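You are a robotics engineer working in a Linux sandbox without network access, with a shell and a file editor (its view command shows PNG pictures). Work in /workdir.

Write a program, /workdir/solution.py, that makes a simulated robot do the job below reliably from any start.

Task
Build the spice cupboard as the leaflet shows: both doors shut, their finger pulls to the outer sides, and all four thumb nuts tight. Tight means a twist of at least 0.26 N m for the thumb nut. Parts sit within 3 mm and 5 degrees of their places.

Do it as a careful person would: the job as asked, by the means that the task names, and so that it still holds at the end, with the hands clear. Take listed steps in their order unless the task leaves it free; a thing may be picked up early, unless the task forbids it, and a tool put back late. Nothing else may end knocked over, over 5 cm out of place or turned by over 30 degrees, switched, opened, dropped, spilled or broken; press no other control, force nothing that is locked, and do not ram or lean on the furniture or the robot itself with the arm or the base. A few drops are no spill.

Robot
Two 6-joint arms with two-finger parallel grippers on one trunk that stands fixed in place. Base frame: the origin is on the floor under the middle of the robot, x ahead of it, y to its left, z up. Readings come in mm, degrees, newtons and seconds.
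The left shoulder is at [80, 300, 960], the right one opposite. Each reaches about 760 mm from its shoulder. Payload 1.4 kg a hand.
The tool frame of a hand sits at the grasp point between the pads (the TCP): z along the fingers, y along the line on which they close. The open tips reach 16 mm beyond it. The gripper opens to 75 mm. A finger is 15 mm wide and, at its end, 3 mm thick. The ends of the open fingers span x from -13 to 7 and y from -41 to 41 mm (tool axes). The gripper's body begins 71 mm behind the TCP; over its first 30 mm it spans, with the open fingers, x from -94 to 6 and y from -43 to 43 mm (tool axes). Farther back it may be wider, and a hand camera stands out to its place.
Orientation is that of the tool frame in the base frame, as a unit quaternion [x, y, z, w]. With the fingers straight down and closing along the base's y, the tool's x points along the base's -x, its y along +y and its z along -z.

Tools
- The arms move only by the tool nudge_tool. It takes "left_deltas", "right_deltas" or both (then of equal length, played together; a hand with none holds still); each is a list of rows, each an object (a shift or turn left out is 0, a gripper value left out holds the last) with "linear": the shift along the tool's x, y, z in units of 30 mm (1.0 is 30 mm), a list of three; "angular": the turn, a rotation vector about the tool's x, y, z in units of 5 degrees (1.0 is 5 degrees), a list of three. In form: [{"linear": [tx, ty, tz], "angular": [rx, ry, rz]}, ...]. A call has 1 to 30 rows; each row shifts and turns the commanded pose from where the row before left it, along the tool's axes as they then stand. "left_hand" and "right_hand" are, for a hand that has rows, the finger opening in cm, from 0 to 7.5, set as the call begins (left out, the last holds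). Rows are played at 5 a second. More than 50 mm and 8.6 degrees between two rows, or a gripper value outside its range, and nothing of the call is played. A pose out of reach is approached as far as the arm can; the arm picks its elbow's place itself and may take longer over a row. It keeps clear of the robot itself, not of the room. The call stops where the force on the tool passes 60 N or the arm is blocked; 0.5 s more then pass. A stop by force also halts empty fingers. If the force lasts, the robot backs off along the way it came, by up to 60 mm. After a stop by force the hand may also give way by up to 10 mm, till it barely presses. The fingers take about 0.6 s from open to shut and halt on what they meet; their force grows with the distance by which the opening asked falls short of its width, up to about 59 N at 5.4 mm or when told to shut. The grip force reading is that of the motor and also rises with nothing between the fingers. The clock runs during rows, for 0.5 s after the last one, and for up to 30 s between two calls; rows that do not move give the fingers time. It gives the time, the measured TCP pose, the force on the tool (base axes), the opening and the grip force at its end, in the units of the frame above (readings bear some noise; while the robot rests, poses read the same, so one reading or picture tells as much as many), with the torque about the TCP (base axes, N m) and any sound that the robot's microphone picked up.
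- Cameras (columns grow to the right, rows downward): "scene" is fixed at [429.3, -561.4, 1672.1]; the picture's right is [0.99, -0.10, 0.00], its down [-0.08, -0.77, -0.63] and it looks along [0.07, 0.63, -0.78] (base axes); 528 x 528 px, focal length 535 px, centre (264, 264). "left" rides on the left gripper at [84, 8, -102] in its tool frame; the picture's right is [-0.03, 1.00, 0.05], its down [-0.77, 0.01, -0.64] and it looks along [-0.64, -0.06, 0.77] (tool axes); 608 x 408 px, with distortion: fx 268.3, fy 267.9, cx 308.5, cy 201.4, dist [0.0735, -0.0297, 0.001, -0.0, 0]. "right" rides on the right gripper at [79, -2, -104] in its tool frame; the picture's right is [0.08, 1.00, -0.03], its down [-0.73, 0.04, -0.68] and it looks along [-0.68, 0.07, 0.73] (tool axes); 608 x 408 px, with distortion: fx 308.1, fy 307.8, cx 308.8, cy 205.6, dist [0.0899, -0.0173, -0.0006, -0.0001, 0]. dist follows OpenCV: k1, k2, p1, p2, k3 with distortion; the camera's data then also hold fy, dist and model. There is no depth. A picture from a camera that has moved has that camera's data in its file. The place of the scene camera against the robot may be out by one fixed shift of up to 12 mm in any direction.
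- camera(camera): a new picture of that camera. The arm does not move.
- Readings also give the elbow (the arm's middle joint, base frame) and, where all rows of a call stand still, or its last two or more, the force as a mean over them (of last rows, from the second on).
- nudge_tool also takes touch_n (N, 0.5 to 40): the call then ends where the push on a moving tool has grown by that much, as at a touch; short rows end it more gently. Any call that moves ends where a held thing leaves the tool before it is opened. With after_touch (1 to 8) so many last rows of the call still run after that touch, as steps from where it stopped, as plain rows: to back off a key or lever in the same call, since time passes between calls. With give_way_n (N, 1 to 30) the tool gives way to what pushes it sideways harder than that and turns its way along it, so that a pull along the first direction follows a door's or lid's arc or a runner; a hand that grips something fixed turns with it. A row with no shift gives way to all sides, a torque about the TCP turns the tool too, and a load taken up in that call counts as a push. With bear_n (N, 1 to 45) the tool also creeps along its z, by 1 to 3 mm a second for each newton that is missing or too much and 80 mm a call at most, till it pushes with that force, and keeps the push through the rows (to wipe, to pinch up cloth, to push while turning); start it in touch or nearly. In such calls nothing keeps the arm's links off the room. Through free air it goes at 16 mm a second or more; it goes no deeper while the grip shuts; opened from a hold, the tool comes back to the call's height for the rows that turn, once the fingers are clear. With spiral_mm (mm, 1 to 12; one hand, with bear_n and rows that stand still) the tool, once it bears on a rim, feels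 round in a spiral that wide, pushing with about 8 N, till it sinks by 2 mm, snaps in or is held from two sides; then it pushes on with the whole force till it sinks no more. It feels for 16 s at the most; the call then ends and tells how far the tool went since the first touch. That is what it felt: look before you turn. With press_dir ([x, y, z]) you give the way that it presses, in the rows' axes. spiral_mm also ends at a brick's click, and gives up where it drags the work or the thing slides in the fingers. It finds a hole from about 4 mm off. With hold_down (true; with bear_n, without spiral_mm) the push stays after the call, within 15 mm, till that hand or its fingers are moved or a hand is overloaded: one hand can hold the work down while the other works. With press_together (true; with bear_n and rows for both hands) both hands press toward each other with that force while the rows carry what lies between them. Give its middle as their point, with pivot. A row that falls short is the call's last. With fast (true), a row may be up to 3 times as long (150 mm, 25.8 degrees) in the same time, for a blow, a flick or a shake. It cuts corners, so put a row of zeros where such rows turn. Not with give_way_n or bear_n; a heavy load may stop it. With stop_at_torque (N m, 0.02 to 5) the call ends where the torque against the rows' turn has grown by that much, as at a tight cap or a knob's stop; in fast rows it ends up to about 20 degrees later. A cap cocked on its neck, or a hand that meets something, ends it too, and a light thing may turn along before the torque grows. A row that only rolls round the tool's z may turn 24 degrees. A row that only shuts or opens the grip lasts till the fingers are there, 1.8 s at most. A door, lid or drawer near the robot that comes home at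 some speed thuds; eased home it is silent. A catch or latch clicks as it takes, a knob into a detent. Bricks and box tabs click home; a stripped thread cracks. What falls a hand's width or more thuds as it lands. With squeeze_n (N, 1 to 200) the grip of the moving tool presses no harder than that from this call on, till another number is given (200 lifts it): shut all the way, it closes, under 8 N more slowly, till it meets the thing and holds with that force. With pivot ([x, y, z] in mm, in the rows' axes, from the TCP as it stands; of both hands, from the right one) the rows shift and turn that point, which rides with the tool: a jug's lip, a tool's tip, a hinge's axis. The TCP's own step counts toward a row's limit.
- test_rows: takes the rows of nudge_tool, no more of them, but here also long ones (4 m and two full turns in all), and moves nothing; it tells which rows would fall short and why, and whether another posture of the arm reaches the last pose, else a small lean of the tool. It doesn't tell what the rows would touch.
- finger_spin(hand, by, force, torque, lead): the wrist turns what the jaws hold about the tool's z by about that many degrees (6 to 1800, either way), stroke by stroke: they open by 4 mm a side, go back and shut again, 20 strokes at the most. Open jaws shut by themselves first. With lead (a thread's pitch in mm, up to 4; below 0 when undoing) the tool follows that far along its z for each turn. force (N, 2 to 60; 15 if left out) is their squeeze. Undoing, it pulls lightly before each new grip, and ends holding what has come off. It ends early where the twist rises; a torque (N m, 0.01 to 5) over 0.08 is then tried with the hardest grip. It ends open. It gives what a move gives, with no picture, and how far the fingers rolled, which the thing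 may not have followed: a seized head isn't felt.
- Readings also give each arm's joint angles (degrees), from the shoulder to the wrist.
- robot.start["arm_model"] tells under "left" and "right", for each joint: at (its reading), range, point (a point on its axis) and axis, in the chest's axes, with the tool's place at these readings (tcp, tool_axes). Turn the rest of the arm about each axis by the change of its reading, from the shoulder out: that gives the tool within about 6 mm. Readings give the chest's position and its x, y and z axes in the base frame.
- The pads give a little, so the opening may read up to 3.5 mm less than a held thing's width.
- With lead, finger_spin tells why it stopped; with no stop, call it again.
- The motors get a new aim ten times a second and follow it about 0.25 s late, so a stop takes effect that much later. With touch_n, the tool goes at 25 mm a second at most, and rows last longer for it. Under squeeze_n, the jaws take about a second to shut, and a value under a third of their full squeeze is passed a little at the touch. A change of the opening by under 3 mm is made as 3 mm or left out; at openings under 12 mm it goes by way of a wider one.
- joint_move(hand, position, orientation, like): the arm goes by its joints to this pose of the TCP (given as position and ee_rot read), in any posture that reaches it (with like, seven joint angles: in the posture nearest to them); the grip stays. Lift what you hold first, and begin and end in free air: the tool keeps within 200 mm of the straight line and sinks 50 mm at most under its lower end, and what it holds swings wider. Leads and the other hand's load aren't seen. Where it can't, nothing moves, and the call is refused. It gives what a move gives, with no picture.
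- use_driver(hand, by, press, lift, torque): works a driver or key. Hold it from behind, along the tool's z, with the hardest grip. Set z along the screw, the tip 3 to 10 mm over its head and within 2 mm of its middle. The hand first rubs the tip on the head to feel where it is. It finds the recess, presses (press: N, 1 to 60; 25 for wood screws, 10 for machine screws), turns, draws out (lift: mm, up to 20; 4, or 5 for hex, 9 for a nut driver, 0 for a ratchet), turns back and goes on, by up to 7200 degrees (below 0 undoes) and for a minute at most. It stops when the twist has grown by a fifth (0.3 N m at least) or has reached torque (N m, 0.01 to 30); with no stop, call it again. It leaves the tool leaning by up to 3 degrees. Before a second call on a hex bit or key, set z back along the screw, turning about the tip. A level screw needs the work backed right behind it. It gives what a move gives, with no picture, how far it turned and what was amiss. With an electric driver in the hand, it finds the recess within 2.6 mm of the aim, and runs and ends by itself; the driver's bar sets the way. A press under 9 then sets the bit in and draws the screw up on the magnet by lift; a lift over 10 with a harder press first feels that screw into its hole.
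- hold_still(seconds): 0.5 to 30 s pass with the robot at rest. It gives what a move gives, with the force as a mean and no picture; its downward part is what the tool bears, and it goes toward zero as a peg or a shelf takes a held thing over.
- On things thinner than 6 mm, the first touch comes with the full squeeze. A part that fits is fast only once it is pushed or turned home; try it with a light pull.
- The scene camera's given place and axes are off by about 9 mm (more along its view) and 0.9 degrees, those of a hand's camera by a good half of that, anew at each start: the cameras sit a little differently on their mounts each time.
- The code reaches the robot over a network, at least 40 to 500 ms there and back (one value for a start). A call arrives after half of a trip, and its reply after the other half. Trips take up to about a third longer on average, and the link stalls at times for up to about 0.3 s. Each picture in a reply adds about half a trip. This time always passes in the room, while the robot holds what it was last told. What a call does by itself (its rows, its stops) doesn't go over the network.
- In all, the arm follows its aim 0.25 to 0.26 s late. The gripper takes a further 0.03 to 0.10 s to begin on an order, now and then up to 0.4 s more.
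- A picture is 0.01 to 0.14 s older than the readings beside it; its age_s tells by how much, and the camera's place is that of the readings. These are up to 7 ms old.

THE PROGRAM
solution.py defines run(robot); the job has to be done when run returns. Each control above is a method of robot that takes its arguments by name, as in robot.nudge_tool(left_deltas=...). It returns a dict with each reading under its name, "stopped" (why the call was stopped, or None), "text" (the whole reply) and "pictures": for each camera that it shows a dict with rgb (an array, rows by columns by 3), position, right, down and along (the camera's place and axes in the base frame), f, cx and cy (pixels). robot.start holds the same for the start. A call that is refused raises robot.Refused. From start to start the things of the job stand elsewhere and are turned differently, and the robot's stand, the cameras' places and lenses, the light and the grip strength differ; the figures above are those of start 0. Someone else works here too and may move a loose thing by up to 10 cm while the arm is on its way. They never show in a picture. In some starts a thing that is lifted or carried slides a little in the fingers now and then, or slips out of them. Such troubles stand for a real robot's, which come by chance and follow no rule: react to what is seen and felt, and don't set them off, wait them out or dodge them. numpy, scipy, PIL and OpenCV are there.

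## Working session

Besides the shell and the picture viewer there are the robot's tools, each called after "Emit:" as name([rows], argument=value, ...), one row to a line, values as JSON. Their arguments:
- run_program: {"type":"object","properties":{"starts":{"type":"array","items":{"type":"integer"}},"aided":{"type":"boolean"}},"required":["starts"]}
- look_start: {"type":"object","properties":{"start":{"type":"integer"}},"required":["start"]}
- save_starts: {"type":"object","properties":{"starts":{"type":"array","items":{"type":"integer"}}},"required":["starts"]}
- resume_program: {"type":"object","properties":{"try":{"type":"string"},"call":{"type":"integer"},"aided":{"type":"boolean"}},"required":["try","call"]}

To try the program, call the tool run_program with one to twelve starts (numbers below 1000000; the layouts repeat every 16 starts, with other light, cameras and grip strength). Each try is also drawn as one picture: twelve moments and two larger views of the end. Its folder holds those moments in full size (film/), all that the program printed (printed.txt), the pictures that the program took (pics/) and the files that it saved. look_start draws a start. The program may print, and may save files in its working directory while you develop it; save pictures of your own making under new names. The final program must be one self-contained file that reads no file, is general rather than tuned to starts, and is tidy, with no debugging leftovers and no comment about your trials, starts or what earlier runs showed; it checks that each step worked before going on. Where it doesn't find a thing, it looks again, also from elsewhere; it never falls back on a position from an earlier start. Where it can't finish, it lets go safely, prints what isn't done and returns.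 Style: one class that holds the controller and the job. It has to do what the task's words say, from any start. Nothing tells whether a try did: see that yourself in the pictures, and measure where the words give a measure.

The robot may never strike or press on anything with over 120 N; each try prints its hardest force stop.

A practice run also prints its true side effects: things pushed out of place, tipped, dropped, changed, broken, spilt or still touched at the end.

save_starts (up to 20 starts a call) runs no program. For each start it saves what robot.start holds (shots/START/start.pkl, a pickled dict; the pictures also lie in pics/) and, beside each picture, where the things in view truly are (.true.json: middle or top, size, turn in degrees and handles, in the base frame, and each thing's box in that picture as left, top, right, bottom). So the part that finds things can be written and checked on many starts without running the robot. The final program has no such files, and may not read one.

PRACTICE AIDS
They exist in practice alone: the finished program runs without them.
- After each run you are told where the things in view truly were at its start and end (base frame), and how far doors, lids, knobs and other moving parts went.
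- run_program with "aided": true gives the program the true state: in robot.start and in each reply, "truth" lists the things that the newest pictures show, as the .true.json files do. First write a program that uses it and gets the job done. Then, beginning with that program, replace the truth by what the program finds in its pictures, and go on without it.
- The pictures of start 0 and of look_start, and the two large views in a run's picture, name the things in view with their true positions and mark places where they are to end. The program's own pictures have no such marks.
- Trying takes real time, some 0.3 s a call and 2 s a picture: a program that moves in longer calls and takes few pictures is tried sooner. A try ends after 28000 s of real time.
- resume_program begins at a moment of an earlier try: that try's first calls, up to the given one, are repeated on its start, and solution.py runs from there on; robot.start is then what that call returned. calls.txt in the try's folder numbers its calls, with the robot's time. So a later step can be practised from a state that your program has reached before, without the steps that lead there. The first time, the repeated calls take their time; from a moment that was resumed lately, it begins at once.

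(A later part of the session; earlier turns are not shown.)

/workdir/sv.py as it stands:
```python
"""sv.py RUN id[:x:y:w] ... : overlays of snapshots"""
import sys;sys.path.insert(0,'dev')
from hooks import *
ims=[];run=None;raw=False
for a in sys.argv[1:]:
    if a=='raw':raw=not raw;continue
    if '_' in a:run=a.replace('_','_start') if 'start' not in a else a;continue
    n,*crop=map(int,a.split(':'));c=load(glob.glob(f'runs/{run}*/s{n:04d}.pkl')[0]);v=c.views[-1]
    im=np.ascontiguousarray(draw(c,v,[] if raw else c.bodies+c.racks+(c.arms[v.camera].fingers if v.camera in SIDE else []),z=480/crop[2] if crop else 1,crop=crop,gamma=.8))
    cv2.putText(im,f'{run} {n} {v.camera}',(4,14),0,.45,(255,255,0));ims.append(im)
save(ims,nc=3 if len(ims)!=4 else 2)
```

```bash
cd /workdir && python sm.py 024 | sed 's/ m0\.[0-7]//g; s/ T\[[^]]*\]//g' | cut -c1-1500; cat st.sh
```

```text
024_start117 | 0pos@39 l e9 | 1pos@70 l <slid 15> e8 | 2pos@118 l e9 | 3pos@160 r e10 | 4lon@188 l e8 | 5sho@219 l > e6 | 6sho@262 l e10 | 7tra@297 l > e7 <feel 5> | 8she@353 l+6 e7 | 9lon@386 l e6 | 10sho@423 l > e10 | 11sho@469 l > > e9 | 12doo@521 l e-1 e-2 e8 <shut -1.8> | 13doo@569 l e7 <shut 0.8> | 14top@600 l-6 e10 | 15rai@635 l e8 | 16nut@670 l <slid 18> <slid 16> <slid 13> <hover False 17> <slid 20> <slid 35> <slid 14> <hover None 19> <slid 17> {799 nut does not go in} <slid 19> <slid 15> <slid 19> <slid 18> <slid 14> e8 e10 minf {899 nut has not stayed at its place} {956 no nut was found} l e7 m0.8 <tight 7.0 0.59> T? | 17nut@1074 r e3 e3 e3 e7 <tight 5.7 0.12> <tight 6.9 0.54> <tight 7.1 0.61> T? | 18nut@1347 l e10 !1442:stopped <tight 7.3 0.55> T? | 19nut@1464 {1514 no nut was found} {1564 no nut was found} {1614 no nut was found} {1664 no nut was found} {1714 no nut was found} {1764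 no nut was found} {1814 no nut was found} {1864 no nut was found} 
   RuntimeError: no nut was found END [1864 3915s cpu416]
024_start125 | 0pos@39 l e9 | 1pos@72 r e12 <feel 2> | 2pos@102 l e9 | 3pos@136 r e8 | 4lon@166 l <slid 16> e8 | 5sho@204 l > e7 | 6sho@252 l > e8 | 7tra@294 l {301 track has moved away} l-6 e4 | 8she@350 r-6 <slid 11> e9 | 9lon@387 l e8 | 10sho@419 l > e8 | 11sho@459 l > e7 | 12doo@501 l > > e7 <shut -1.1> | 13doo@558 l e7 <shut 2.4> | 14top@588 r e8 | 15rai@618 l+6 e6 | 16nut@649 l e3 e5 <tight 6.3 0.58> | 17nut@783 r e3 e8 <tight 5.3 0.11> !972:stopped <tight 6.4 0.69> | 18nut@986 r e11 <tight 6.2 0.62> T? | 19nut@1084 r e2 e10 <tight 6.3 0.61> <tight 6.7 0.63> <door 0.4> <door 0.4> END [1247 3074s cpu229]
024_start126 | 0pos@39 l e8 <feel 1> | 1pos@76 l e9 <feel 2> | 2pos@114 l e9 | 3pos@149 l e9 | 4lon@182 l !193:stopped {193 long plank has slipped out of fing} l <slid 15> > > e7 | 5sho@273 l e-1 e8 | 6sho@311 l e9 | 7tra@337 l {345 track has moved away} {395 no track was found} {439 no track was found} l-6 e8 | 8she@487 l <slid 9> e7 | 9lon@526 l {528 long plank is not seen where it sh} l {581 long plank is out of reach} l {587 long plank is out of reach} l {612 long plank is out of reach} l {645 long plank is out of reach} l {697 long plank is out of reach} l {703 long plank is out of reach} l {709 long plank is out of reach} 
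   RuntimeError: the long plank is out of reach END [709 1543s cpu192]
024_start129 | 0pos@39 l e8 | 1pos@73 r e9 | 2pos@105 r e5 <feel 2> <feel 2> <feel 2> | 3pos@143 r e9 | 4lon@175 l > e6 | 5sho@222 l > e7 | 6sho@264 l e7 | 7tra@297 l+6 e-0 e7 | 8she@342 l+12 e7 | 9lon@373 l > > e8 | 10sho@418 l > e0 e0 e8 | 11sho@481 l e-1 e8 | 12doo@521 l > > e-1 e5 <shut -1.5> | 13doo@592 l e8 <shut 0.5> | 14top@623 r+30 e7 | 15rai@659 l-18 > > e7 | 16nut@710 l e9 !854:stopped <tight 5.7 0.68> T? | 17nut@868 r e9 <tight 5.5 0.65> T? | 18nut@1007 r e5 <tight 5.5 0.63> T? | 19nut@1104 r e2 e12 <tight 5.7 0.57> T? !1220:stopped <tight 6.0 0.76> <door 0.7> <door 0.5> END [1245 2999s cpu227]
024_start130 | 0pos@39 l e6 | 1pos@78 l e3 e8 | 2pos@117 l e8 | 3pos@152 r e10 <feel 2> <feel 1> <feel 1> | 4lon@195 l > e5 | 5sho@246 l > e5 | 6sho@290 l e11 | 7tra@325 l-12 e8 | 8she@377 l-12 !391:stopped {391 shelf has slipped out of fingers} {443 no shelf was found} {489 no shelf was found} {535 no shelf was found} {581 no shelf was found} {627 no shelf was found} l <slid 39> e6 e8 e6 e10 e7 e4 e6 e7 {897 shelf does not go in} e7 e6 e7 e10 e9 e5 e7 e6 e7 {1154 shelf does not go in} 
   RuntimeError: the shelf does not go in END [1154 2460s cpu363]
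024_start134 | 0pos@39 l e1 e2 e2 e3 e7 | 1pos@100 r e7 | 2pos@136 l e7 <feel 2> | 3pos@173 r e9 | 4lon@206 l > > e6 | 5sho@271 l > e7 | 6sho@315 l e7 | 7tra@353 l+6 e-0 e7 | 8she@406 l e13 | 9lon@440 l > e5 <feel 6> | 10sho@491 l > e9 | 11sho@533 l e7 | 12doo@567 l > > e8 <shut -2.0> | 13doo@628 l e5 <shut 0.4> | 14top@657 r-12 > > e7 | 15rai@712 l-24 e8 e-3 <hover True 13> e6 <feel 12> <feel 13> <feel 15> minf {799 rail has not stayed at its place} {849 no rail was found} {893 no rail was found} {937 no rail was found} {981 no rail was found} {1025 no rail was found} {1069 no rail was found} {1113 no rail was found} 
   RuntimeError: no rail was found END [1113 2250s cpu269]
024_start136 | 0pos@39 l e11 <feel 2> | 1pos@75 r e8 | 2pos@112 l e8 | 3pos@155 r e9 | 4lon@185 l > e5 | 5sho@234 l e11 | 6sho@274 l e9 | 7tra@311 l-12 > > e8 | 8she@384 r e8 | 9lon@416 l > e8 | 10sho@468 l e9 | 11sho@502 l e8 | 12doo@537 l e7 <shut -1.0> | 13doo@573 l e8 <shut 2.0> m0.9 | 14top@607 r-18 {620 top has moved away} r-18 > > e8 | 15rai@678 l-36 > e8 | 16nut@726 l e9 !869:stopped <tight 5.2 0.62> | 17nut@883 r e6 <tight 5.3 0.72> | 18nut@1022 r e11 !1116:stopped <tight 5.4 0.55> | 19nut@1127 r e8 <tight 5.2 0.56> <tight 5.5 0.70> <door 0.1> <door 0.7> END [1267 3009s cpu259]
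024_start137 | 0pos@39 l e8 | 1pos@70 r e10 | 2pos@103 l e7 | 3pos@136 r e11 | 4lon@162 l e6 | 5sho@195 l > e10 | 6sho@238 l e8 | 7tra@268 l e0 e6 | 8she@306 l e5 | 9lon@336 l > > e7 | 10sho@392 l > e1 e8 | 11sho@439 l > e9 | 12doo@483 l > > e8 <shut -1.1> | 13doo@543 l e6 <shut 0.9> | 14top@576 r+12 > > e10 | 15rai@637 l-12 e6 | 16nut@675 l e9 !775:stopped <tight 6.3 0.77> | 17nut@796 r e8 <tight 5.4 0.59> | 18nut@955 r e11 !1034:stopped <tight 5.7 0.60> | 19nut@1053 r e11 <tight 5.5 0.60> <tight 6.7 0.59> <door 0.2> <door 0.0> END [1181 2789s cpu225]
024_start143 | 0pos@39 l e7 | 1pos@76 r e9 | 2pos@106 r e8 <feel 2> | 3pos@141 r e9 | 4lon@174 l e8 | 5sho@205 l > e8 | 6sho@244 l > e6 <feel 6> | 7tra@289 l l {308 track is out of reach} l {314 track is out of reach} l e7 | 8she@359 l l e7 | 9lon@406 l e6 | 10sho@437 l > e8 | 11sho@478 l > > e9 | 12doo@536 l > e6 <shut -0.7> | 13doo@577 l e7 <shut 1.7> | 14top@607 r-12 > e8 | 15rai@668 l e9 | 16nut@697 l e7 <tight 5.5 0.71> T? | 17nut@820 r e9 <tight 6.0 0.60> T? | 18nut@994 r e7 !1085:stopped <tight 6.2 0.69> T? | 19nut@1103 r e12 <tight 5.7 0.55> T? !1217:stopped <tight 5.9 0.56> <door 0.1> <door 0.4> END [1247 3208s cpu242]
# st.sh RUN_start step [lines]
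awk "/STEP $2 /,/STEP $(($2+1)) /" runs/${1/_/_start}*/log.txt | grep -v "stops so far" | sed 's/ cpu[0-9]*//; s/  */ /g' | uniq | cut -c1-150 | sed -n "${3:-1,400}p"
```

View /workdir/runs/024_start130/film.png

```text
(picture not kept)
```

```bash
cd /workdir && sh st.sh 024_130 8 1,75
```

```text
[377 919s] STEP 8 shelf
[377 919s] PLAN shelf left 3.7087306562709355 3 -12.0
[380 931s] look left shelf 0.90/225 0.91/4905 0.97/930
[381 935s] settle [ 2.8 -20.3 32.8] -> 0.69
[382 935s] look left shelf 0.91/225 0.91/3732 0.95/993
[383 939s] settle [ 2.4 -17. 27.1] -> 0.55
[384 939s] look left shelf 1.00/225 0.87/3303 0.93/1156
[387 950s] settle [ 0.3 -0.5 1.6] [-1.5 0.3 -1.8] [ 0.5 -0.5 1.9] -> 0.46
[389 954s] gripped 4.1 4.870069696963581 [ 0.25 -0. 0.62 -0. -0. 0. ]
[390 956s] WAY left 0.5188039758208212 0.0 0.0 2.7548592532286156
 ! 391 stopped in row 11 (left hand): the held thing left the tool; the commanded pose is now the measured one ['stopped in row 11 (left hand): the he
[391 959s] TROUBLE the shelf has slipped out of the fingers
[393 961s] look left 0.97/218 0.73/3854
[395 963s] look left 1.00/218 0.79/4438
[397 965s] look left 0.97/218 0.66/5347
[397 965s] locate shelf 0.35/0.31 [360. 90. -1.]
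[397 965s] locate shelf 0.35/0.34 [323. 95. 0.]
[399 969s] look left 1.00/218 0.69/4932
[401 971s] WIDER 0.57 0.58
[401 971s] look left 1.00/218 0.57/5438
[403 974s] WIDER 0.60 0.61
[403 974s] look left 0.98/218 0.60/3694
[403 974s] locate shelf 0.27/0.19 [361. 83. -0.]
[403 974s] locate shelf 0.27/0.29 [352. -3. 0.]
[405 978s] look left 0.85/218 0.75/2824
[407 980s] WIDER 0.54 0.77
[407 980s] look left 0.90/218 0.77/2847
[409 982s] look left 0.79/218 0.77/2539
[409 982s] locate shelf 0.31/0.29 [492. 268. -0.]
[409 982s] locate shelf 0.17/0.12 [764. 486. -0.]
[412 988s] look right 0.83/253 0.76/3990
[414 991s] look right 0.92/252 0.88/1943
[416 993s] look right 0.91/252 0.85/1455
[416 993s] locate shelf 0.40/0.40 [ 495. -430. 0.]
[416 993s] locate shelf 0.40/0.35 [ 635. -411. 0.]
[419 998s] look left 1.00/218 0.85/4132
[421 1001s] look left 0.97/218 0.78/6298
[423 1003s] look left 1.00/218 0.94/3620
[423 1003s] locate shelf 0.45/0.41 [534. 284. 0.]
[423 1003s] locate shelf 0.39/0.36 [533. 298. 0.]
[426 1011s] look right 0.85/252 0.93/2070
[428 1013s] look right 0.66/252 0.87/2715
[430 1017s] look right 0.44/252X 0.88/1299
[430 1017s] locate shelf 0.29/0.21 [ 840. -150. 0.]
[430 1017s] locate shelf 0.27/0.20 [ 842. -189. -0.]
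[433 1024s] look left 0.98/218 0.98/1709
[435 1026s] look left 0.90/218 0.82/1861
[437 1031s] look left 0.90/218 0.98/1529
[437 1031s] locate shelf 0.29/0.25 [785. 493. 0.]
[437 1031s] locate shelf 0.24/0.30 [861. 419. 0.]
[439 1036s] look left 1.00/218 0.67/9405
[441 1038s] look left 0.96/218 0.71/8174
[443 1041s] look left 0.90/218 0.70/9823
[443 1041s] locate shelf 0.30/0.30 [351. 111. 0.]
[443 1041s] locate shelf 0.29/0.28 [427. 13. 0.]
[443 1041s] TROUBLE no shelf was found
[445 1044s] look left 1.00/218 0.67/4642
[447 1046s] look left 1.00/218 0.73/4784
[449 1048s] look left 0.90/218 0.72/4791
[449 1048s] locate shelf 0.45/0.47 [367. 94. 0.]
[449 1048s] locate shelf 0.43/0.42 [322. 69. 1.]
[451 1052s] look left 1.00/218 0.74/2580
[453 1055s] WIDER 0.62 0.75
[453 1055s] look left 0.83/218 0.62/3126
[455 1057s] look left 0.83/218 0.73/2509
[455 1057s] locate shelf 0.28/0.29 [540. 269. -0.]
[455 1057s] locate shelf 0.13/0.18 [708. 551. -0.]
[458 1063s] look right 0.85/252 0.73/3159
[460 1065s] look right 0.91/252 0.92/1969
[462 1067s] look right 0.89/252 0.91/1849
[462 1067s] locate shelf 0.36/0.38 [ 510. -427. -1.]
[462 1067s] locate shelf 0.34/0.39 [ 479. -430. 1.]
[465 1073s] look left 0.94/218 0.81/4760
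[467 1076s] look left 0.94/218 0.92/3087
[469 1078s] look left 0.71/218 0.89/2051
```

```bash
cd /workdir && cat src/25_find.py
```

```text
    # ------------------------------------------------------------ finding

    def fixed(self, views):
        """Earlier views, each with its camera held where it was found to be."""
        return [Record(**{**vars(view), "pose": view.place}) for view in views]

    def level_map(self, views, grid, height, tolerance, colour=None):
        """For a level plane over the bench: how well the views agree on an edge (in each direction) or a colour."""
        bench = self.where("bench")
        points = carry(bench, np.dstack([*grid, np.full(grid[0].shape, height)]).reshape(-1, 3))
        points = points.reshape(grid[0].shape + (3,))
        angles = np.arange(DIRECTIONS) * np.pi / DIRECTIONS
        total = np.zeros((1 if colour else DIRECTIONS,) + grid[0].shape, np.float32)
        count = np.full(grid[0].shape, 0.7, np.float32)
        for view in views:
            pose = self.camera_frame(view)[0]
            coarse = points[2::4, 2::4]
            middle, seen = self.project(view, pose, coarse)
            seen[seen] = ~self.hidden(pose[:3, 3], coarse[seen], self.screens(view))
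            slopes = np.stack([self.project(view, pose, coarse + bench[:3, k])[0] - middle for k in (0, 1)], -2)
            bins = self.direction_bins(np.c_[np.cos(angles), np.sin(angles)] @ slopes)
            i, j = np.nonzero(seen.repeat(4, 0).repeat(4, 1))
            pixels, inside = self.project(view, pose, points[i, j])
            i, j, (u, v) = i[inside], j[inside], (pixels[inside] + 0.5).astype(int).T
            weight = np.minimum(1, np.abs(np.linalg.det(slopes)) * 5).astype(np.float32)[i // 4, j // 4]
            if colour:
                value = view.colours[colour][v, u]
            else:
                near = np.maximum(0, 1 - view.distance * np.float32(0.1 / tolerance))
                chance = np.array([cv2.blur(n[::4, ::4], (9, 9)) for n in near])
                k = bins[i // 4, j // 4].T
                value = near[k, v, u] - 0.7 * chance[k, v // 4, u // 4]
            total[:, i, j] += value * weight
            count[i, j] += weight
        return total / count

    def guesses(self, kind, views, rest, area, yaws, tolerance=3.0):
        """Likely poses of a part that rests so on the bench, by its level edges and its colour; the best first."""
        form = SHAPES[kind]
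        size = self.scale ** form.scaled
        points, along = carry(rest, form.edges[:, :3] * size), form.edges[:, 3:6] @ rest[:3, :3].T
        solids = form.solids * (1, 1, 1, size) @ inverse(rest) + (0, 0, 0, 0.25)
        upper = (np.abs(along[:, 2]) < 0.2) & (np.bincount(form.labels, np.abs(along[:, 2]))[form.labels] < 3)
        for eye in corners(lambda a, b: np.array([700 * a, 700 * b, 2000])):
            upper &= ~self.hidden(eye, points, solids)
        reach = np.cumsum(form.edges[:, 6] * upper)
        n = int(np.clip(reach[-1] / 6, 24, 100))
        chosen = np.searchsorted(reach, (np.arange(n) + 0.5) / n * reach[-1])
        pieces = [(points[k], np.arctan2(along[k, 1], along[k, 0]), None) for k in chosen]
        if form.colour:
            name, end = form.colour
            spots = np.linspace(end, np.multiply(end, (1, -1, 1)), 10)
            pieces += [(point, 0, name) for point in carry(rest, spots * size)]
        pad = 2 + int(np.linalg.norm(points[:, :2], axis=1).max() / CELL)
        inner = (np.diff(area, axis=0)[0] / CELL).astype(int)
        grid = (np.indices((inner + 2 * pad + 4) // 4 * 4) - pad) * CELL + area[0][:, None, None]
        maps, found = {}, []
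        for yaw in yaws:
            score = np.zeros(inner, np.float32)
            for point, angle, colour in pieces:
                key = round(point[2] / 5), colour
                if key not in maps:
                    maps[key] = self.level_map(views, grid, point[2], tolerance, colour)
                i, j = np.round(turn(2, yaw)[:2, :2] @ point[:2] / CELL).astype(int) + pad
                layer = maps[key][round((angle + yaw) * DIRECTIONS / np.pi) % len(maps[key])]
                score += layer[i:i + inner[0], j:j + inner[1]]
            peaks = (score == cv2.dilate(score, np.ones((7, 7)))) & (score > max(0.07 * n, 0.5 * score.max()))
            found += [(score[i, j] / n, *(area[0] + CELL * np.array([i, j])), yaw) for i, j in np.argwhere(peaks)]
        return [(score, shift(x, y, 0) @ turn(2, yaw) @ rest) for score, x, y, yaw in sorted(found, reverse=True)[:400]]

    def erase(self, views, bodies):
        """Takes the edges that these bodies account for out of the views."""
        for view in views:
            shown = self.visible(view, bodies)
            if shown:
                e = self.outline(view, shown)
                view.distance = view.distance.copy()
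                for middle, span, k in zip(e.pixels, e.span, self.direction_bins(e.span)):
                    ends = np.round([middle - span, middle + span]).astype(int).tolist()
                    for layer in range(k - 2, k + 3):
                        cv2.line(view.distance[layer % DIRECTIONS], *ends, 60, 4)

    def overlaps(self, body, pose):
        """Whether the body would lie inside another one."""
        out = body.shape.edges[:, :3] - body.shape.middle
        points = carry(self.where("bench") @ pose, (body.shape.middle + out - out.clip(-5, 5)) * self.size_of(body))
        others = [self.solids(other) for other in self.bodies + self.racks if other is not body]
        return bool(others) and (depth_in(np.concatenate(others), points) > 1.0).mean() > 0.03

    def locate(self, body, views, guesses, spreads, tries=5):
        """Fits the body from each of the best distinct guesses; gives the fits, the best first."""
        fold = SYMMETRY.get(body.kind, 1) % 24
        tried, fits = [], []
        for score, guess in guesses:
            if any(np.linalg.norm(guess[:3, 3] - T[:3, 3]) < 0.15 * body.shape.radius + 5
                   and np.cos(fold * (heading(guess @ inverse(T)))) > 0.8 for T in tried) or self.overlaps(body, guess):
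                continue
            tried.append(guess)
            self.attach(body, "bench", guess, spreads)
            fit = self.match(views, [body])
            fit.merit, fit.guess = fit.quality * fit.extent / (fit.extent + 40) + 0.3 * score, guess
            fits += [fit] if fit.extent else []
            if len(tried) == tries:
                break
        return sorted(fits, key=lambda f: -f.merit)

    def take_in(self, kind, views, guesses, spreads, tries=4):
        """Adds a thing to what is known, if the views, each by itself, bear out one of the guesses."""
        body = self.new_body(kind, np.eye(4), spreads)
        self.bodies.append(body)
        best = Record(merit=FOUND, pose=None)
        for fit in self.locate(body, views, guesses, spreads, tries)[:2]:
            self.attach(body, "bench", fit.guess @ motion(fit.x[body.index]), np.minimum(spreads, (1.2, 1.2, 1.2, 0.5, 0.5, 0.4)))
            single = [self.match([e.view], [body]) for e in sorted(fit.outlines, key=lambda e: -e.length.sum())[:6]]
            merit = sum(f.quality * f.extent for f in single) / (100 + sum(f.extent for f in single))
            self.note(kind, fit.merit, merit, body.pose)
            best = max(best, Record(merit=(merit + fit.merit) / 2, pose=body.pose), key=lambda f: f.merit)
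        if best.pose is None:
            self.bodies.remove(body)
            self.x, self.P = self.x[:-6], self.P[:-6, :-6]
            return None
        self.attach(body, "bench", best.pose, np.multiply(spreads, 0.5))
        return body

    def area(self, kind):
        """The bounds on the bench within which things of this kind are laid out."""
        holders = [rack for rack in self.racks if (kind, rack.kind) == ("nut", "post rack")]
        tips = self.blocks(holders[0])[0][1] if holders else carry(self.where(self.base), box_corners(WHOLE_BENCH))
        return np.array([tips.min(0), tips.max(0)])[:, :2]

    def discover(self, kind, views, area=None):
        """Looks for one more thing of this kind in these views."""
        views = self.fixed(views)
        self.erase(views, self.bodies + self.racks)
        name = "full " + kind if kind in SLOTS else kind
        rests, spreads = RESTING.get(kind, RESTING["flat"])
        if area is None:
            rests, area = rests[:1], self.area(kind)
        yaws = np.arange(0, 2 * np.pi / (2 if kind == "post" else SYMMETRY.get(kind, 1)), 6 / SHAPES[kind].radius)
        guesses = [(score, T) for rest in rests for score, T in self.guesses(name, views, self.sized(rest), area, yaws, 1 + spreads[0])
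                   if np.hypot(T[0, 3] - 60, abs(T[1, 3]) - 300) < 810]
        body = self.take_in(name, views, sorted(guesses, key=lambda g: -g[0]), spreads)
        if body and kind in SLOTS:
            self.racks.append(self.bodies.pop())
            body.kind, body.shape = kind, SHAPES[kind]
            parts = [self.new_body(part, self.sized(T), RACK_PLAY[part], body) for part, T in SLOTS[kind]]
            self.bodies += parts
            for part in parts:
                part.slot = body, part.pose
                self.accept(self.match(views, [part]))
        return body

    def find_leaflet(self):
        """The leaflet leans behind the base and has to be kept clear of."""
        foot, views = inverse(self.where("bench")) @ self.where(self.base) @ shift(0, 0, -BASE_TOP), self.fixed(self.views)
        rest, area = shift(0, 0, 2.5) @ turn(1, 30 * DEG), foot[:2, 3] + np.array([[80, -130], [210, 130]])
        self.erase(views, self.bodies + self.racks)
        guesses = {kind: self.guesses(kind, views, rest, area, heading(foot) + spread(18, 1.5) * DEG, 4.0) for kind in LEAFLETS}
        for kind in sorted(guesses, key=lambda kind: -sum(score for score, _ in guesses[kind][:3]))[:3]:
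            if self.take_in(kind, views, guesses[kind], (3, 18, 3, 0.2, 0.3, 1)):
                return self.racks.append(self.bodies.pop())
        self.unseen.append(block(box((-10, 70), 265, (0, 290)), self.where("bench") @ foot @ shift(112, 0, 0) @ rest))

    # ------------------------------------------------------------ looking

    def accept(self, fit):
        good = fit.quality > 0.45 + 8 / (fit.extent + 10)
        if good:
            self.x, self.P = fit.x, fit.P
        return good

    def follow(self, views, part):
        """Fits one part to the views, doubting its pose only as far as they call for. It may have slid lengthwise.

        Tells whether they bear the part out; None if too little of it shows.
        """
        x, P, state, fits = self.x, self.P, self.state(part), []
        trials = [(np.zeros(6), 0, 0)] + [(spreads, price, 0) for spreads, price in DOUBTS[state]]
        if state in SLID:
            trials += [(SLID[state], 5, slid) for slid in spread(104, 13) if 0 < abs(slid) < part.shape.bounds[1, 1]]
        for spreads, price, slid in trials:
            self.x, self.P = x.copy(), P.copy()
            self.x[part.index[1]] += slid
            self.doubt(part, spreads)
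            fit = self.match(views, [part])
            fit.support -= price
            if not slid or fit.quality > 0.87 and fit.support > 0:
                fits.append(fit)
            if not slid and fit.quality > 0.85:
                break
        self.x, self.P, best = x, P, max(fits, key=lambda fit: fit.support)
        self.note_ladder(fits)
        part.quality = best.quality
        return True if self.accept(best) else False if best.extent > 100 else None

    def match_widely(self, views, bodies, index, spreads):
        """Like match; but if the fit is poor, some unknowns may be further off than was thought."""
        fit, before = self.match(views, bodies), self.P
        if fit.extent < 300 or fit.quality > 0.65:
            return fit
        self.P = before.copy()
        self.loosen(index, spreads)
        wider, self.P = self.match(views, bodies), before
        self.say('WIDER', '%.2f %.2f' % (fit.quality, wider.quality))
        return wider if wider.quality > max(0.65, fit.quality + 0.15) else fit

    def register(self, view, focus=None):
        """Fits the parts at rest to a view, and then follows the part in focus."""
        arm = self.arms.get(view.camera)
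        if arm and arm.opening > 2 and not arm.load:
            self.accept(self.match([view], arm.fingers))
        others = [body for body in self.bodies if body is not focus and not self.in_hand(body)]
        view.support = 0.0
        if others:
            fit = self.match_widely([view], others, arm.wobble, 8 * WOBBLE) if arm else self.match([view], others)
            view.support = fit.support * self.accept(fit)
        seen = focus and self.follow([view], focus)
        view.place = inverse(self.where("bench")) @ self.camera_frame(view)[0]
        return seen

    def look(self, camera, focus=None):
        picture = self.robot.camera(camera=camera)["pictures"][camera]
        if camera in SIDE:
            arm = self.arms[camera]
            arm.q = self.sharpened(camera, arm.q, self.given_pose(picture) @ inverse(arm.camera), 6.0)
        self.lenses[camera] = self.prepare(camera, picture)
        self.views = self.views[1 - self.memory:] + [self.lenses[camera]]
        return self.register(self.views[-1], focus)

    def recalibrate(self):
        """Goes through all views a few more times, the most telling first, and keeps the outcome that fits them best."""
        now, best = self.postures(), Record(support=-np.inf)
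        for _ in range(3):
            self.x, self.P = self.x.copy(), np.pad(self.first_doubt / 2, (0, len(self.x) - len(self.first_doubt)))
            for body in self.bodies:
                self.doubt(body, (3, 3, 0.3, 0.1, 0.1, 1) if body is self.base else (2, 2, 0.7, 0.5, 0.5, 1))
            for view in sorted(self.views, key=lambda view: -view.support):
                for hand, posture in view.arms.items():
                    self.set_posture(hand, *posture)
                    self.loosen(self.arms[hand].wobble, WOBBLE, keep=0.0)
                self.register(view)
            outcome = Record(support=sum(view.support for view in self.views), x=self.x, P=self.P,
                             views=[Record(**vars(view)) for view in self.views])
            best = max(best, outcome, key=lambda result: result.support)
        self.x, self.P, self.views = best.x, best.P, best.views
        for hand, posture in now.items():
            self.set_posture(hand, *posture)
            self.loosen(self.arms[hand].wobble, WOBBLE, keep=0.0)

    def viewpoints(self, hand, target, distance, slopes):
        """Clear postures in which the hand's camera has the target beside its fingers, and where it then is."""
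        toward = np.arctan2(*(target - shoulder(hand))[1::-1])
        swing, slope, roll, far = self.rng.uniform((-1.5, slopes[0] * DEG, -1, 0.85), (1.5, slopes[1] * DEG, 1, 1.4), (2500, 4)).T
        sight = shift(*target) @ turn(2, toward + swing) @ turn(1, -slope) @ turn(2, roll) @ shift(0, 0, far * distance)
        q, room = self.reach(hand, sight @ turn(1, 24 * DEG) @ FINGERS_DOWN @ shift(*-self.lens_pose(hand)[:3, 3]))
        keep = np.flatnonzero(room > 3 * DEG)[:250]
        keep = keep[self.clearance(hand, q[keep], AJAR, self.obstacles() + self.other_arm(hand)) > 20]
        return q[keep], sight[keep, :3, 3]

    def look_over(self, hand, target, distance=370.0, focus=None):
        """Looks down on a spot from a side from which it has not been seen lately."""
        for slopes in ((10, 45), (45, 65)):
            q, eyes = self.viewpoints(hand, target, distance * (1 + slopes[0] / 200), slopes)
            if len(q):
                earlier = carry(self.where("bench"), [view.place[:3, 3] for view in self.views])
                novelty = np.linalg.norm(eyes[:, None] - earlier, axis=2).min(1).clip(0, 0.35 * distance)
                costs = 0.15 * effort(q, self.joints(hand)) + 0.3 * np.linalg.norm(eyes - target, axis=1) - novelty
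                return self.look_from(hand, q, costs, focus)
        return False

    def look_from(self, hand, postures, costs, focus):
        """Looks from the cheapest of these postures that the arm can get to."""
        there = any(self.travel(hand, q, AJAR, False) for q in postures[np.argsort(costs)[:3]])
        return self.look(hand, focus) if there else None

    def offset_terms(self, part, points):
        """How the unknowns move these points of a part against the base."""
        (T, J), base = self.frame(part), self.frame(self.base)[1]
        return np.concatenate([np.diag([1, 1, 0.5]) @ twists(shift(*-p))[:3] @ (J - base) for p in carry(T, points)])

    def watch(self, hand, part, points):
        """Brings a hand's camera to where it tells most about these points of a part, and looks."""
        terms, now = self.offset_terms(part, points), self.postures()[hand]
        spots = carry(self.where(part), points)
        postures = np.concatenate([self.viewpoints(hand, spot, distance, (20, 95))[0][:12]
                                   for spot, distance in ((spots.mean(0), 230), (spots[0], 210), (spots[-1], 210), (spots.mean(0), 330))])

        def doubt_left(q):
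            self.set_posture(hand, q - self.joint_error(hand, q), AJAR, now[2])
            view = Record(**{**vars(self.lenses[hand]), "arms": self.postures()})
            shown = self.visible(view, [part] + [body for body in self.bodies if body.placed and body is not part])
            if not shown:
                return np.inf
            e = self.outline(view, shown)
            H = (e.normal[:, None] @ e.A)[:, 0]
            return np.sqrt(np.trace(terms @ self.narrowed(H, 2 * e.share)[1] @ terms.T) / len(points))

        self.loosen(self.arms[hand].wobble, WOBBLE, keep=0.0)
        costs = [doubt_left(q) * (2000 + effort(q, now[0]) + effort(q, UPRIGHT)) for q in postures]
        self.set_posture(hand, *now)
        return self.look_from(hand, postures, costs, part)

    def unsure(self, part, points):
        terms = self.offset_terms(part, points)
        return np.sqrt(np.diag(terms @ self.P @ terms.T).max())

    def size_up(self, hand, part, points, within):
        """Watches the other hand's load from as many sides as it takes to know these points of it."""
        for quality in (0.77, 0.7, 0.6, 0.0):
            seen = self.watch(hand, part, points)
            if seen is False or seen and part.quality < quality:
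                self.doubt(part, SLIP)
            elif seen and self.unsure(part, points) < within:
                break
            within *= 1.3
        return seen

    def park(self, hand, insist=True):
        tool = shift(215, 400 * SIDE[hand], 1030) @ turn(2, 30 * DEG * SIDE[hand]) @ turn(1, -15 * DEG) @ FINGERS_DOWN
        goal = backward(hand, tool)
        if effort(goal, self.joints(hand)) > 30 and not self.arms[hand].load:
            self.travel(hand, goal, insist=insist)

    def find_base(self):
        """Finds the base with its rods while the arms' errors are still unknown."""
        self.base = self.new_body("base", np.eye(4), np.zeros(6))
        self.base.placed = True
        for y, swing, hand in [(y, swing, hand) for y, swing in ((200, -12), (120, -30), (330, 10)) for hand in SIDE]:
            tool = shift(340, y * SIDE[hand], 1020) @ turn(2, swing * DEG * SIDE[hand]) @ turn(1, -10 * DEG) @ FINGERS_DOWN
            self.travel(hand, self.reach(hand, tool)[0], AJAR)
            self.look(hand)
            views = self.views[-1:]
            eye = (inverse(self.where("bench")) @ self.camera_frame(views[0])[0])[:3, 3]
            guesses = [g for z in np.linspace(-50, 50, 5) + BASE_TOP for g in self.guesses(
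                "base", views, shift(0, 0, z), np.array([[380, -200], [750, 400]]), np.arange(-36, 37, 4) * DEG, 6)[:30]]
            for _, T in guesses:
                T[:3, 3] = eye + (T[:3, 3] - eye) * (BASE_TOP - eye[2]) / (T[2, 3] - eye[2])
            self.bodies = [self.base]
            fits = self.locate(self.base, views, sorted(guesses, key=lambda g: -g[0]), (25, 25, 0.3, 0.1, 0.1, 4))
            if fits and fits[0].merit > 0.66 and self.accept(fits[0]):
                self.base.pose = fits[0].guess
                return hand
            self.bodies = []
            self.park(hand)
        raise RuntimeError("the base was not found")

    def survey(self):
        """Finds everything, and measures the arms' errors against the base."""
        self.unseen = [block(box((200, 1500), 1500, (0, 945)), np.eye(4)), block(box((680, 1500), 1500, (0, 1000)), np.eye(4))]
        for hand in SIDE:
            self.look(hand)
            self.park(hand)
        first = self.find_base()
        for hand in (first, OTHER[first]):
            for x, y in SURVEY_SPOTS[hand]:
                self.look_over(hand, carry(self.where(self.base), [(x, y, 0)])[0])
            self.park(hand)
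        self.look("scene")
        self.unseen = [block(box(700, (-1500, -570), (-30, 110)), self.where(self.base))]
        self.recalibrate()
        missing = [kind for kind in (*SLOTS, "shelf") if not self.discover(kind, self.views)]
        self.recalibrate()
        self.find_leaflet()
        missing = [kind for kind in missing + ["top", "rail", "track"] if not self.discover(kind, self.views)]
        for _ in range(4):
            self.discover("nut", self.views)
        for kind in missing:
            self.search_for(kind)
        self.memory = 8
        footprints = [tips[:, :2] for body in self.bodies + self.racks if body.kind not in LEAFLETS for _, tips in self.blocks(body)]
        self.bench_edges = ConvexHull(np.concatenate(footprints)).equations

    def look_around(self, spot):
        """Three new views of a spot on the bench."""
        self.park(OTHER[nearer_hand(spot)])
        for _ in range(3):
            self.look_over(nearer_hand(spot), np.r_[spot[:2], self.bench], 300.0)
        return self.fixed(self.views[-3:])

    def search_for(self, kind, near=None):
        """Looks for a thing from new places: first around a spot, then all over the bench."""
        spots = carry(self.where(self.base), [(x, y, 0) for x, y in sorted(SEARCH_SPOTS, key=lambda p: -p[1] * LIES.get(kind, 0))])
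        for spot in [near] * (near is not None) + [self.area(kind).mean(0)] * (kind == "nut") + list(spots):
            body = self.discover(kind, self.look_around(spot), spot[:2] + np.array([[-210], [210]]))
            if body:
                return body
        raise RuntimeError(f"no {kind} was found")

    def refind(self, part):
        """Finds a part again that is not where it was: in its rack, which may have moved, or else on the bench."""
        spot = self.middle(part)
        if part.slot and np.linalg.norm(spot - self.middle(rack := part.slot[0])) < 250:
            self.attach(part, *part.slot, RACK_PLAY[part.kind])
            views, racked = self.look_around(self.middle(part)), [body for body in self.bodies if body.parent is rack]
            for far in (1, 4):
                self.accept(self.match_widely(views, racked + [rack], rack.index, np.array([10, 10, 0, 0, 0, 3 * DEG]) * far))
            if self.follow(views, part) and self.match(views, [part]).quality > 0.65:
                return
        self.bodies.remove(part)
        self.search_for(part.kind, spot)
```

```bash
cd /workdir && sh st.sh 024_130 8 | awk -F'[][ ]' '$2>=627 && $2<=690' | cut -c1-170 | head -70; python sv.py raw 024_130 393 397 629 633
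```

```text
[627 1330s] look left 0.85/218 0.76/9710
[627 1330s] locate shelf 0.53/0.50 [358. 90. -0.]
[627 1330s] locate shelf 0.42/0.51 [353. 5. -0.]
[627 1330s] TROUBLE no shelf was found
[629 1332s] look left 1.00/218 0.73/4936
[631 1335s] WIDER 0.63 0.64
[631 1335s] look left 1.00/218 0.63/3465
[633 1336s] look left 1.00/218 0.66/4767
[633 1336s] locate shelf 0.32/0.26 [358. 88. 0.]
[633 1336s] locate shelf 0.27/0.25 [ 159. -103. 1.]
[635 1340s] look left 0.78/218 0.77/2627
[637 1342s] look left 0.88/218 0.72/4634
[639 1344s] look left 0.81/218 0.83/2638
[639 1344s] locate shelf 0.18/0.15 [761. 237. 0.]
[639 1344s] locate shelf 0.15/0.12 [769. 511. -0.]
[642 1351s] look right 0.81/252 0.76/2951
[644 1354s] look right 0.99/252 0.85/1594
[646 1356s] look right 0.87/252 0.85/1807
[646 1356s] locate shelf 0.44/0.36 [ 647. -335. 0.]
[646 1356s] locate shelf 0.41/0.32 [ 652. -403. 0.]
[649 1361s] look left 1.00/218 0.86/4101
[651 1364s] look left 1.00/218 0.92/3363
[653 1366s] look left 1.00/218 0.91/5213
[653 1366s] locate shelf 0.37/0.35 [533. 298. -0.]
[653 1366s] locate shelf 0.33/0.28 [182. 252. -0.]
[656 1375s] look right 0.86/252 0.95/1598
[658 1377s] look right 0.65/252 0.84/2442
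[660 1378s] look right 0.36/252X 0.84/3889
[660 1378s] locate shelf 0.26/0.19 [ 839. -119. -0.]
[660 1378s] locate shelf 0.25/0.20 [ 843. -150. -0.]
[663 1386s] look left 0.99/218 0.97/1867
[665 1388s] look left 1.00/218 0.87/1571
[667 1392s] look left 0.99/218 1.00/1376
[667 1392s] locate shelf 0.30/0.32 [788. 493. -0.]
[667 1392s] locate shelf 0.29/0.23 [784. 492. 0.]
[669 1398s] look left 0.95/218 0.72/11686
[671 1400s] look left 0.95/218 0.73/10254
[673 1402s] look left 1.00/218 0.74/6939
[673 1402s] locate shelf 0.62/0.58 [363. 99. 0.]
[673 1402s] locate shelf 0.56/0.50 [342. 87. 0.]
[673 1402s] PLAN shelf left 0.7030233783568768 55 0.0
[675 1406s] look left shelf 1.00/225 0.72/5276 0.49/1012
[677 1414s] settle [-22. -12.2 33. ] [-0.6 1.3 2.2] -> 0.80
[678 1414s] look left shelf 0.97/225 0.73/4975 0.49/1092
[681 1425s] settle [-13.1 -8.4 28.6] [-1.2 -4.6 9.2] [-0.4 -4.3 8.5] -> 6.35
[682 1425s] look left shelf 1.00/225 0.76/4456 * 0.69/1048
[685 1436s] settle [-7.8 -6.6 4.7] [-5.8 -5.2 3.6] [-3.4 -4.6 3.5] -> 4.50
[686 1437s] gripped 4.3 4.870069696963581 [-0.86 0. 4.45 -0. -0.01 -0. ]
[687 1439s] WAY left 0.003776624271695835 0.0 0.0 2.585969477691933
[689 1446s] WIDER 0.32 0.32
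[689 1446s] look left 0.32/1742X
```

View /workdir/v/a.png

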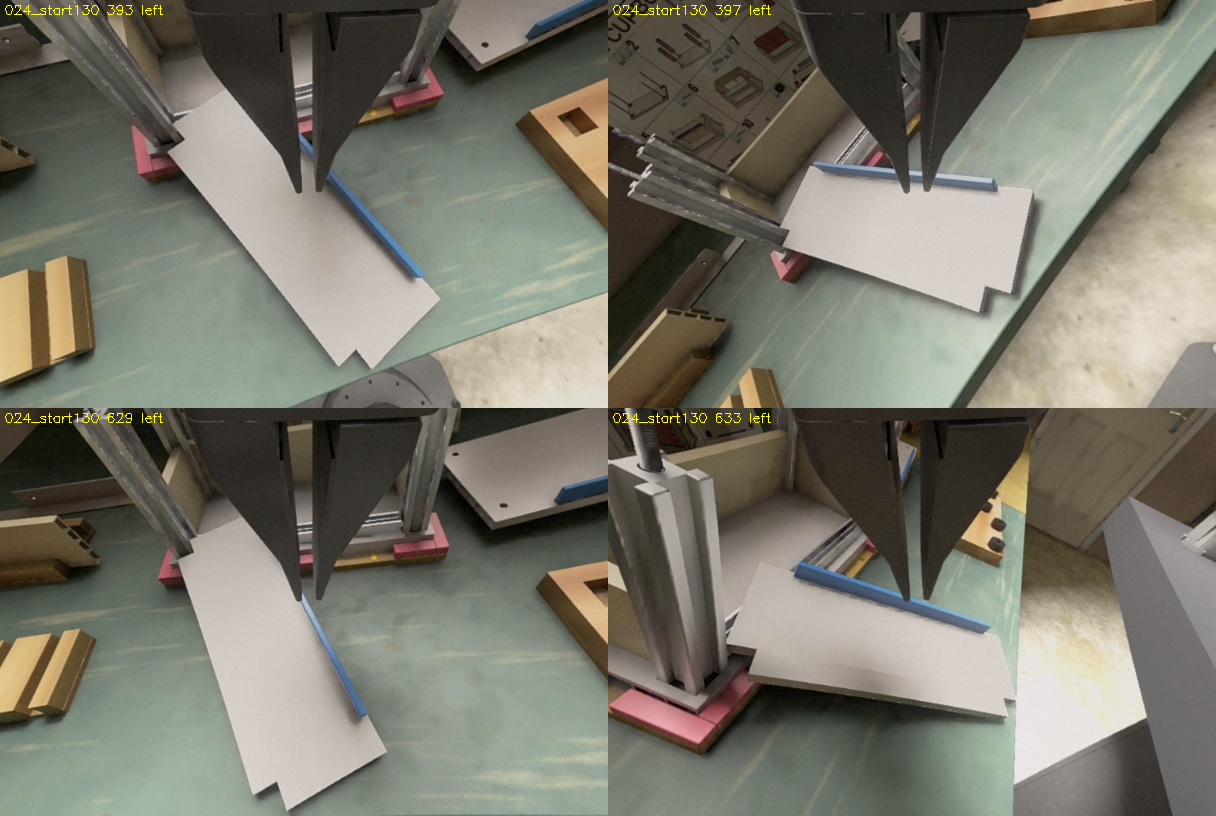

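```bash
cd /workdir && sh st.sh 024_117 16 1,70 | cut -c1-190
```

```text
[670 1612s] STEP 16 nut
[670 1612s] PLAN nut left 0.8776517218322645 217 0.0
[673 1629s] look left nut 0.75/203 0.84/428 0.90/124
[676 1640s] settle [10.3 9.8 39.6] [-0.8 1.1 -4.2] [-0. 0.7 -2.3] -> 2.02
[677 1640s] look left nut 0.87/203 0.91/495 0.85/148
[678 1644s] settle [ 9.4 8.1 32.7] -> 0.25
[679 1644s] look left nut 0.95/203 0.91/454 0.84/179
[679 1644s] settle -> 0.63
[680 1646s] gripped 24.6 25.19882005608117 [ 0.41 0. 0.47 -0. 0. 0. ]
[681 1648s] WAY left 0.00024071471077299978 0.0 0.0 2.56116280106435
[683 1655s] look left 0.84/1946
[686 1666s] look right nut 0.64/199 0.90/3336 0.63/55
[686 1666s] watch [0.5 1.11 0.52] [0.45 0.48 0.19] moved [-0.4 -0.26 -0.59]
[688 1668s] look right nut 0.65/199 0.88/3765 0.78/81
[688 1668s] watch [1.89 6.37 2.53] [0.75 0.62 0.17] moved [ 2.99 5.22 -16.53]
[688 1668s] NOTE slid 18
[689 1670s] WAY left 0.004224188543774255 0.0 0.0 2.56116280106435
[691 1677s] look left 0.83/1678
[693 1679s] look right nut 0.97/199 0.80/3876 0.65/95
[693 1679s] watch [1.65 2.85 1.53] [0.84 0.58 0.16] moved [ 0.46 -2.36 -9.97]
[695 1681s] look right nut 0.89/199 0.74/3924 0.72/106
[695 1681s] watch [3.34 5.79 2.53] [0.98 0.69 0.14] moved [ 2.15 -9.95 0.04]
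[695 1681s] NOTE slid 16
[696 1682s] WAY left 0.0059806571430407384 0.0 0.0 2.56116280106435
[698 1684s] look left 0.73/1108
[700 1686s] look right nut 1.00/199 0.87/3875 0.62/97
[700 1686s] watch [1.89 2.79 1.53] [1.02 0.61 0.17] moved [-1.39 5.82 3.97]
[702 1688s] look right nut 1.00/199 0.87/3182 0.71/110
[702 1688s] watch [3.47 5.74 2.53] [1.11 0.6 0.16] moved [ 0.74 -2.14 7.33]
[704 1694s] look right nut 0.61/199 0.85/1459 0.16/90X
[704 1694s] watch [1.11 0.6 0.16] [1.11 0.6 0.16] moved [-0.01 0.02 0.04]
[706 1697s] look right nut 0.70/199 0.74/1660 * 0.59/90
[706 1697s] watch [1.11 0.6 0.16] [0.49 0.95 0.19] moved [ 2.16 -0.43 1.63]
[706 1697s] NOTE slid 13
[707 1698s] WAY left 0.004827737628198698 0.0 0.0 2.56116280106435
[709 1699s] look left 0.77/1506
[711 1705s] look right nut 1.00/199 0.90/2253 0.49/99X
[711 1705s] watch [1.67 2.87 1.53] [1.67 2.87 1.52] moved [ 0.18 0.1 -0.32]
[713 1707s] look right nut 0.97/199 0.76/3457 0.40/90X
[713 1707s] watch [1.67 2.87 1.52] [1.67 2.87 1.52] moved [ 0.03 0.02 -0.08]
[715 1710s] look right nut 1.00/199 0.96/1723 0.28/95X
[715 1710s] watch [1.67 2.87 1.52] [1.67 2.87 1.52] moved [ 0.03 -0.02 -0.03]
[717 1714s] look right nut 1.00/199 0.86/3801 0.63/109
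[717 1714s] watch [1.67 2.87 1.52] [0.81 0.67 0.15] moved [ 0.07 -0.65 -1.22]
[719 1721s] settle [ 0.7 -0.1 23.7] [-0.2 -1.5 -4.5] -> 0.76
[720 1724s] settle [-0.3 -0.6 4.2] -> 0.33
[721 1724s] look left 0.90/1157
[723 1727s] look right nut 0.97/199 0.82/3804 0.35/107X
[723 1727s] watch [0.81 0.7 0.21] [0.81 0.7 0.21] moved [ 0.31 0.3 -0.28]
[725 1730s] look right nut 0.99/199 0.85/3568 0.83/114
[725 1730s] watch [3.38 5.77 2.53] [0.89 0.54 0.12] moved [ 4.26 -16.55 2.14]
[727 1735s] look right nut 0.49/199X 0.71/1642 0.32/87X
[727 1735s] watch [0.89 0.54 0.12] [0.89 0.54 0.12] moved [-0.01 -0.08 -0.01]
[729 1737s] look right nut 0.82/199 0.78/1529 0.11/109X
[729 1737s] watch [0.89 0.54 0.12] [0.89 0.54 0.12] moved [-0. 0.08 -0.01]
[729 1737s] NOTE hover False 17
[730 1739s] WAY left 0.007817334697037144 0.0 0.0 2.56116280106435
[732 1740s] look left 0.82/1315
[734 1746s] look right nut 0.97/199 0.85/3431 0.61/100
[734 1746s] watch [3.77 6.35 2.95] [0.9 0.93 0.17] moved [-2.79 9.75 10.52]
[736 1748s] look right nut 1.00/199 0.82/2428 0.54/86
[736 1748s] watch [3.42 5.79 2.53] [1.09 0.81 0.18] moved [ 0.15 -1.4 6.92]
[738 1750s] look right nut 1.00/199 0.78/3223 0.50/79X
[738 1750s] watch [3.47 5.77 2.53] [3.47 5.77 2.53] moved [ 0. -0.17 0.01]
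[740 1752s] look right nut 1.00/199 0.86/2117 0.41/94X
[740 1752s] watch [3.47 5.77 2.53] [3.47 5.77 2.53] moved [ 0.04 0.07 -0.09]
[740 1752s] NOTE slid 20
[741 1754s] WAY left 0.005845120783622033 0.0 0.0 2.56116280106435
[744 1762s] look left 0.86/1418
[746 1769s] look right nut 1.00/199 0.90/3045 0.72/125
```

```bash
cd /workdir && sh st.sh 024_134 15 1,75 | cut -c1-190
```

```text
[712 1604s] STEP 15 rail
[712 1604s] PLAN rail left 11.353391165289981 68 -24.0
[714 1610s] look left rail 0.97/198 0.84/148 0.92/889
[717 1621s] settle [-14.6 15.6 37.4] [-0.4 0.1 -6.6] [1.6 0.8 0.8] -> 2.96
[718 1621s] look left rail 0.96/198 0.45/13X 0.96/1016
[720 1628s] settle [-15.5 15.9 22.6] [-1. -1.6 -1.3] -> 0.56
[721 1628s] look left rail 1.00/198 0.00/0X 0.97/886
[724 1638s] settle [-2.2 2.2 2. ] [ 3.5 -0.3 3.8] [3.5 1. 6.4] -> 1.56
[726 1642s] gripped 2.5 3.1251934418110725 [-0.94 0. -1.06 0. -0. -0. ]
[727 1645s] WAY left 7.341378860901368 -24.0 0.0 7.811692581248666
[730 1652s] look left 0.93/712
[732 1657s] look right rail 0.97/213 0.97/462 0.94/1492
[732 1657s] watch [3.65 3.28 2.68] [0.57 0.23 0.21] moved [ 0.19 0.12 -0.27] [-1.33 0.11 1.31]
[734 1660s] look right rail 0.87/213 0.91/746 0.90/1409
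[734 1660s] watch [0.57 0.23 0.21] [0.33 0.2 0.13] moved [-0.61 -0.14 0.19] [ 1.38 -0.14 -0.63]
[737 1671s] settle [-5.4 1.8 23.6] [-0.5 -0.4 -4.7] [0.2 0.9 4.3] -> 1.19
[738 1674s] settle [0.8 0.4 2.2] -> 0.58
[739 1674s] look left 0.93/576
[741 1677s] look right rail 1.00/213 0.84/1182 0.92/1441
[741 1677s] watch [0.73 1.29 0.53] [0.4 0.19 0.13] moved [0.51 0.47 0.47] [0.5 0.47 0.12]
[745 1690s] settle [0.7 2.6 0.4] [-0.8 -0.8 3.6] [ 1.3 -0.5 2.5] [-1.3 -0.3 -4.3] -> 3.95
[745 1690s] REPORT hover rail [ 2.53 -1.17 31.55 -0.12 -25.11 0.08] F [-3.3, 1.1, -1.2] open 2.5
[747 1695s] look right rail 1.00/213 0.80/1116 0.94/1536
[747 1695s] REPORT ENTRY 0 8.5 rail [ -3.13 -1.6 15.26 -0.05 -24.13 -0.41] F [7.3, -2.8, 1.5] open 2.5
[749 1700s] settle [-2.2 -1.4 2.4] -> 4.30
[750 1700s] look left 0.95/697
[751 1700s] look right rail 1.00/213 0.81/1161 0.95/1515
[755 1713s] settle [-2.6 1.9 -6.2] [-0.2 -1. -2.2] [ 0.6 -1. 5.9] [-0. -0.8 2.9] -> 3.60
[755 1713s] REPORT hover rail [ 1.08 -2.21 30.28 -0.67 -24.99 -0.03] F [2.9, -1.5, -1.6] open 2.5
[756 1718s] REPORT ENTRY 1 -3.1 rail [ -1.92 -8.96 23.54 -1.82 -25.16 -0.84] F [0.8, -0.4, -0.1] open 2.5
[758 1722s] settle [ -3.3 -11.5 -3.7] -> 4.42
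[759 1722s] look left 0.93/751
[761 1724s] look right rail 0.98/213 0.89/800 * 0.95/1540
[761 1724s] watch [0.38 1.07 0.25] [0.4 0.19 0.14] moved [-1.64 1.87 5.06] [ 4.76 2.52 -12.03]
[763 1728s] look right rail 0.91/213 0.79/2945 0.80/367
[763 1728s] watch [0.4 0.19 0.14] [0.4 0.17 0.14] moved [-0.08 0.17 -0.08] [1.22 0.19 0.01]
[763 1728s] NOTE hover True 13
[764 1730s] WAY left 6.992173596191063 -24.0 0.0 7.758384532785992
[766 1731s] look left 0.97/649
[768 1734s] look right rail 0.96/213 0.95/460 0.91/1386
[768 1734s] watch [2.16 3.46 1.83] [0.64 0.89 0.22] moved [ 0.31 -0.01 0.61] [ 0.06 -0.01 -0.67]
[770 1738s] look right rail 0.89/213 0.97/1160 0.98/537
[770 1738s] watch [0.64 0.89 0.22] [0.35 0.36 0.15] moved [-0.16 0.23 -0.07] [ 0.36 0.23 -0.06]
[772 1745s] settle [-0.7 -1.5 31. ] [ 0.8 1. -11.7] -> 1.79
[773 1749s] settle [-0.6 -0.8 5.2] -> 4.08
[774 1749s] look left 0.87/592
[776 1752s] look right rail 0.95/213 0.92/802 0.89/1169
[776 1752s] watch [0.59 1.09 0.42] [0.37 0.24 0.16] moved [-0.28 0.06 -0.52] [-0.02 0.06 -1.22]
[777 1756s] settle [0.8 1. 3.8] -> 0.87
[777 1756s] REPORT hover rail [ 0.34 0.3 28.29 0.05 -23.91 0.12] F [-2.7, 0.7, -1.5] open 2.5
[779 1760s] look right rail 0.91/213 0.90/532 0.83/1191
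[779 1760s] REPORT ENTRY 0 5.9 rail [ 1.2 -2.54 17.53 -0.25 -24.45 -0.32] F [6.4, -3.4, 1.8] open 2.5
[780 1764s] ASTRAY 3.2765590282311905
[780 1764s] HEIGHT 11.908933069395125 0.0
[780 1764s] NOTE feel 12
[782 1777s] HEIGHT 12.628989913312282 0.0
[782 1777s] NOTE feel 13
[784 1790s] HEIGHT 14.80387308084795 0.0
[784 1790s] NOTE feel 15
[786 1803s] REPORT down rail [ 3.65 -4.99 19.26 -0.82 -26.69 -0.17] F [-2.7, 0.3, 2.8] open 2.5
 ! 789 None ['heard: thud']
[789 1808s] LEFT left tip 0 slant -10 gap 25.0 (25.0) end 25/60 room 20 lag 7
[790 1808s] look left rail 0.95/193 0.97/846 0.25/693X
[791 1808s] look right rail 0.96/213 0.85/674 0.21/1216X
[791 1808s] REPORT SEAT False 2.25 rail [0. 0. 0. 0. 0. 0.] F [5.8, -1.2, 2.2] open 10.4
[793 1811s] look left rail 0.95/191 0.89/1033 * 0.61/1328
[793 1811s] watch [2.25 0.56 0.93] [0.6 0.49 0.18] moved [10.17 1.52 13.51] [-7.66 2.24 20.12]
[795 1814s] look right rail 0.82/213 0.95/864 0.13/562X
[795 1814s] watch [2.25 0.56 0.93] [2.25 0.56 0.93] moved [-0. -0. -0.] [-0. 0. -0.]
[795 1814s] REPORT SEAT False 2.25 rail [0. 0. 0. 0. 0. 0.] F [1.3, 0.0, 0.4] open 6.8
[797 1818s] look left rail 0.63/191 0.84/1630 * 0.19/988X
[797 1818s] watch [2.25 0.56 0.93] [2.25 0.56 0.93] moved [0. 0. 0.] [ 0. -0. 0.]
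[799 1820s] look right rail 0.96/213 0.94/1819 0.14/753X
[799 1820s] watch [2.25 0.56 0.93] [2.25 0.56 0.93] moved [-0. 0. 0.] [-0. 0. 0.]
[799 1820s] REPORT SEAT False 2.25 rail [ 0. -0. 0. 0. 0. 0.] F [-1.6, -0.1, -1.3] open 6.8
```

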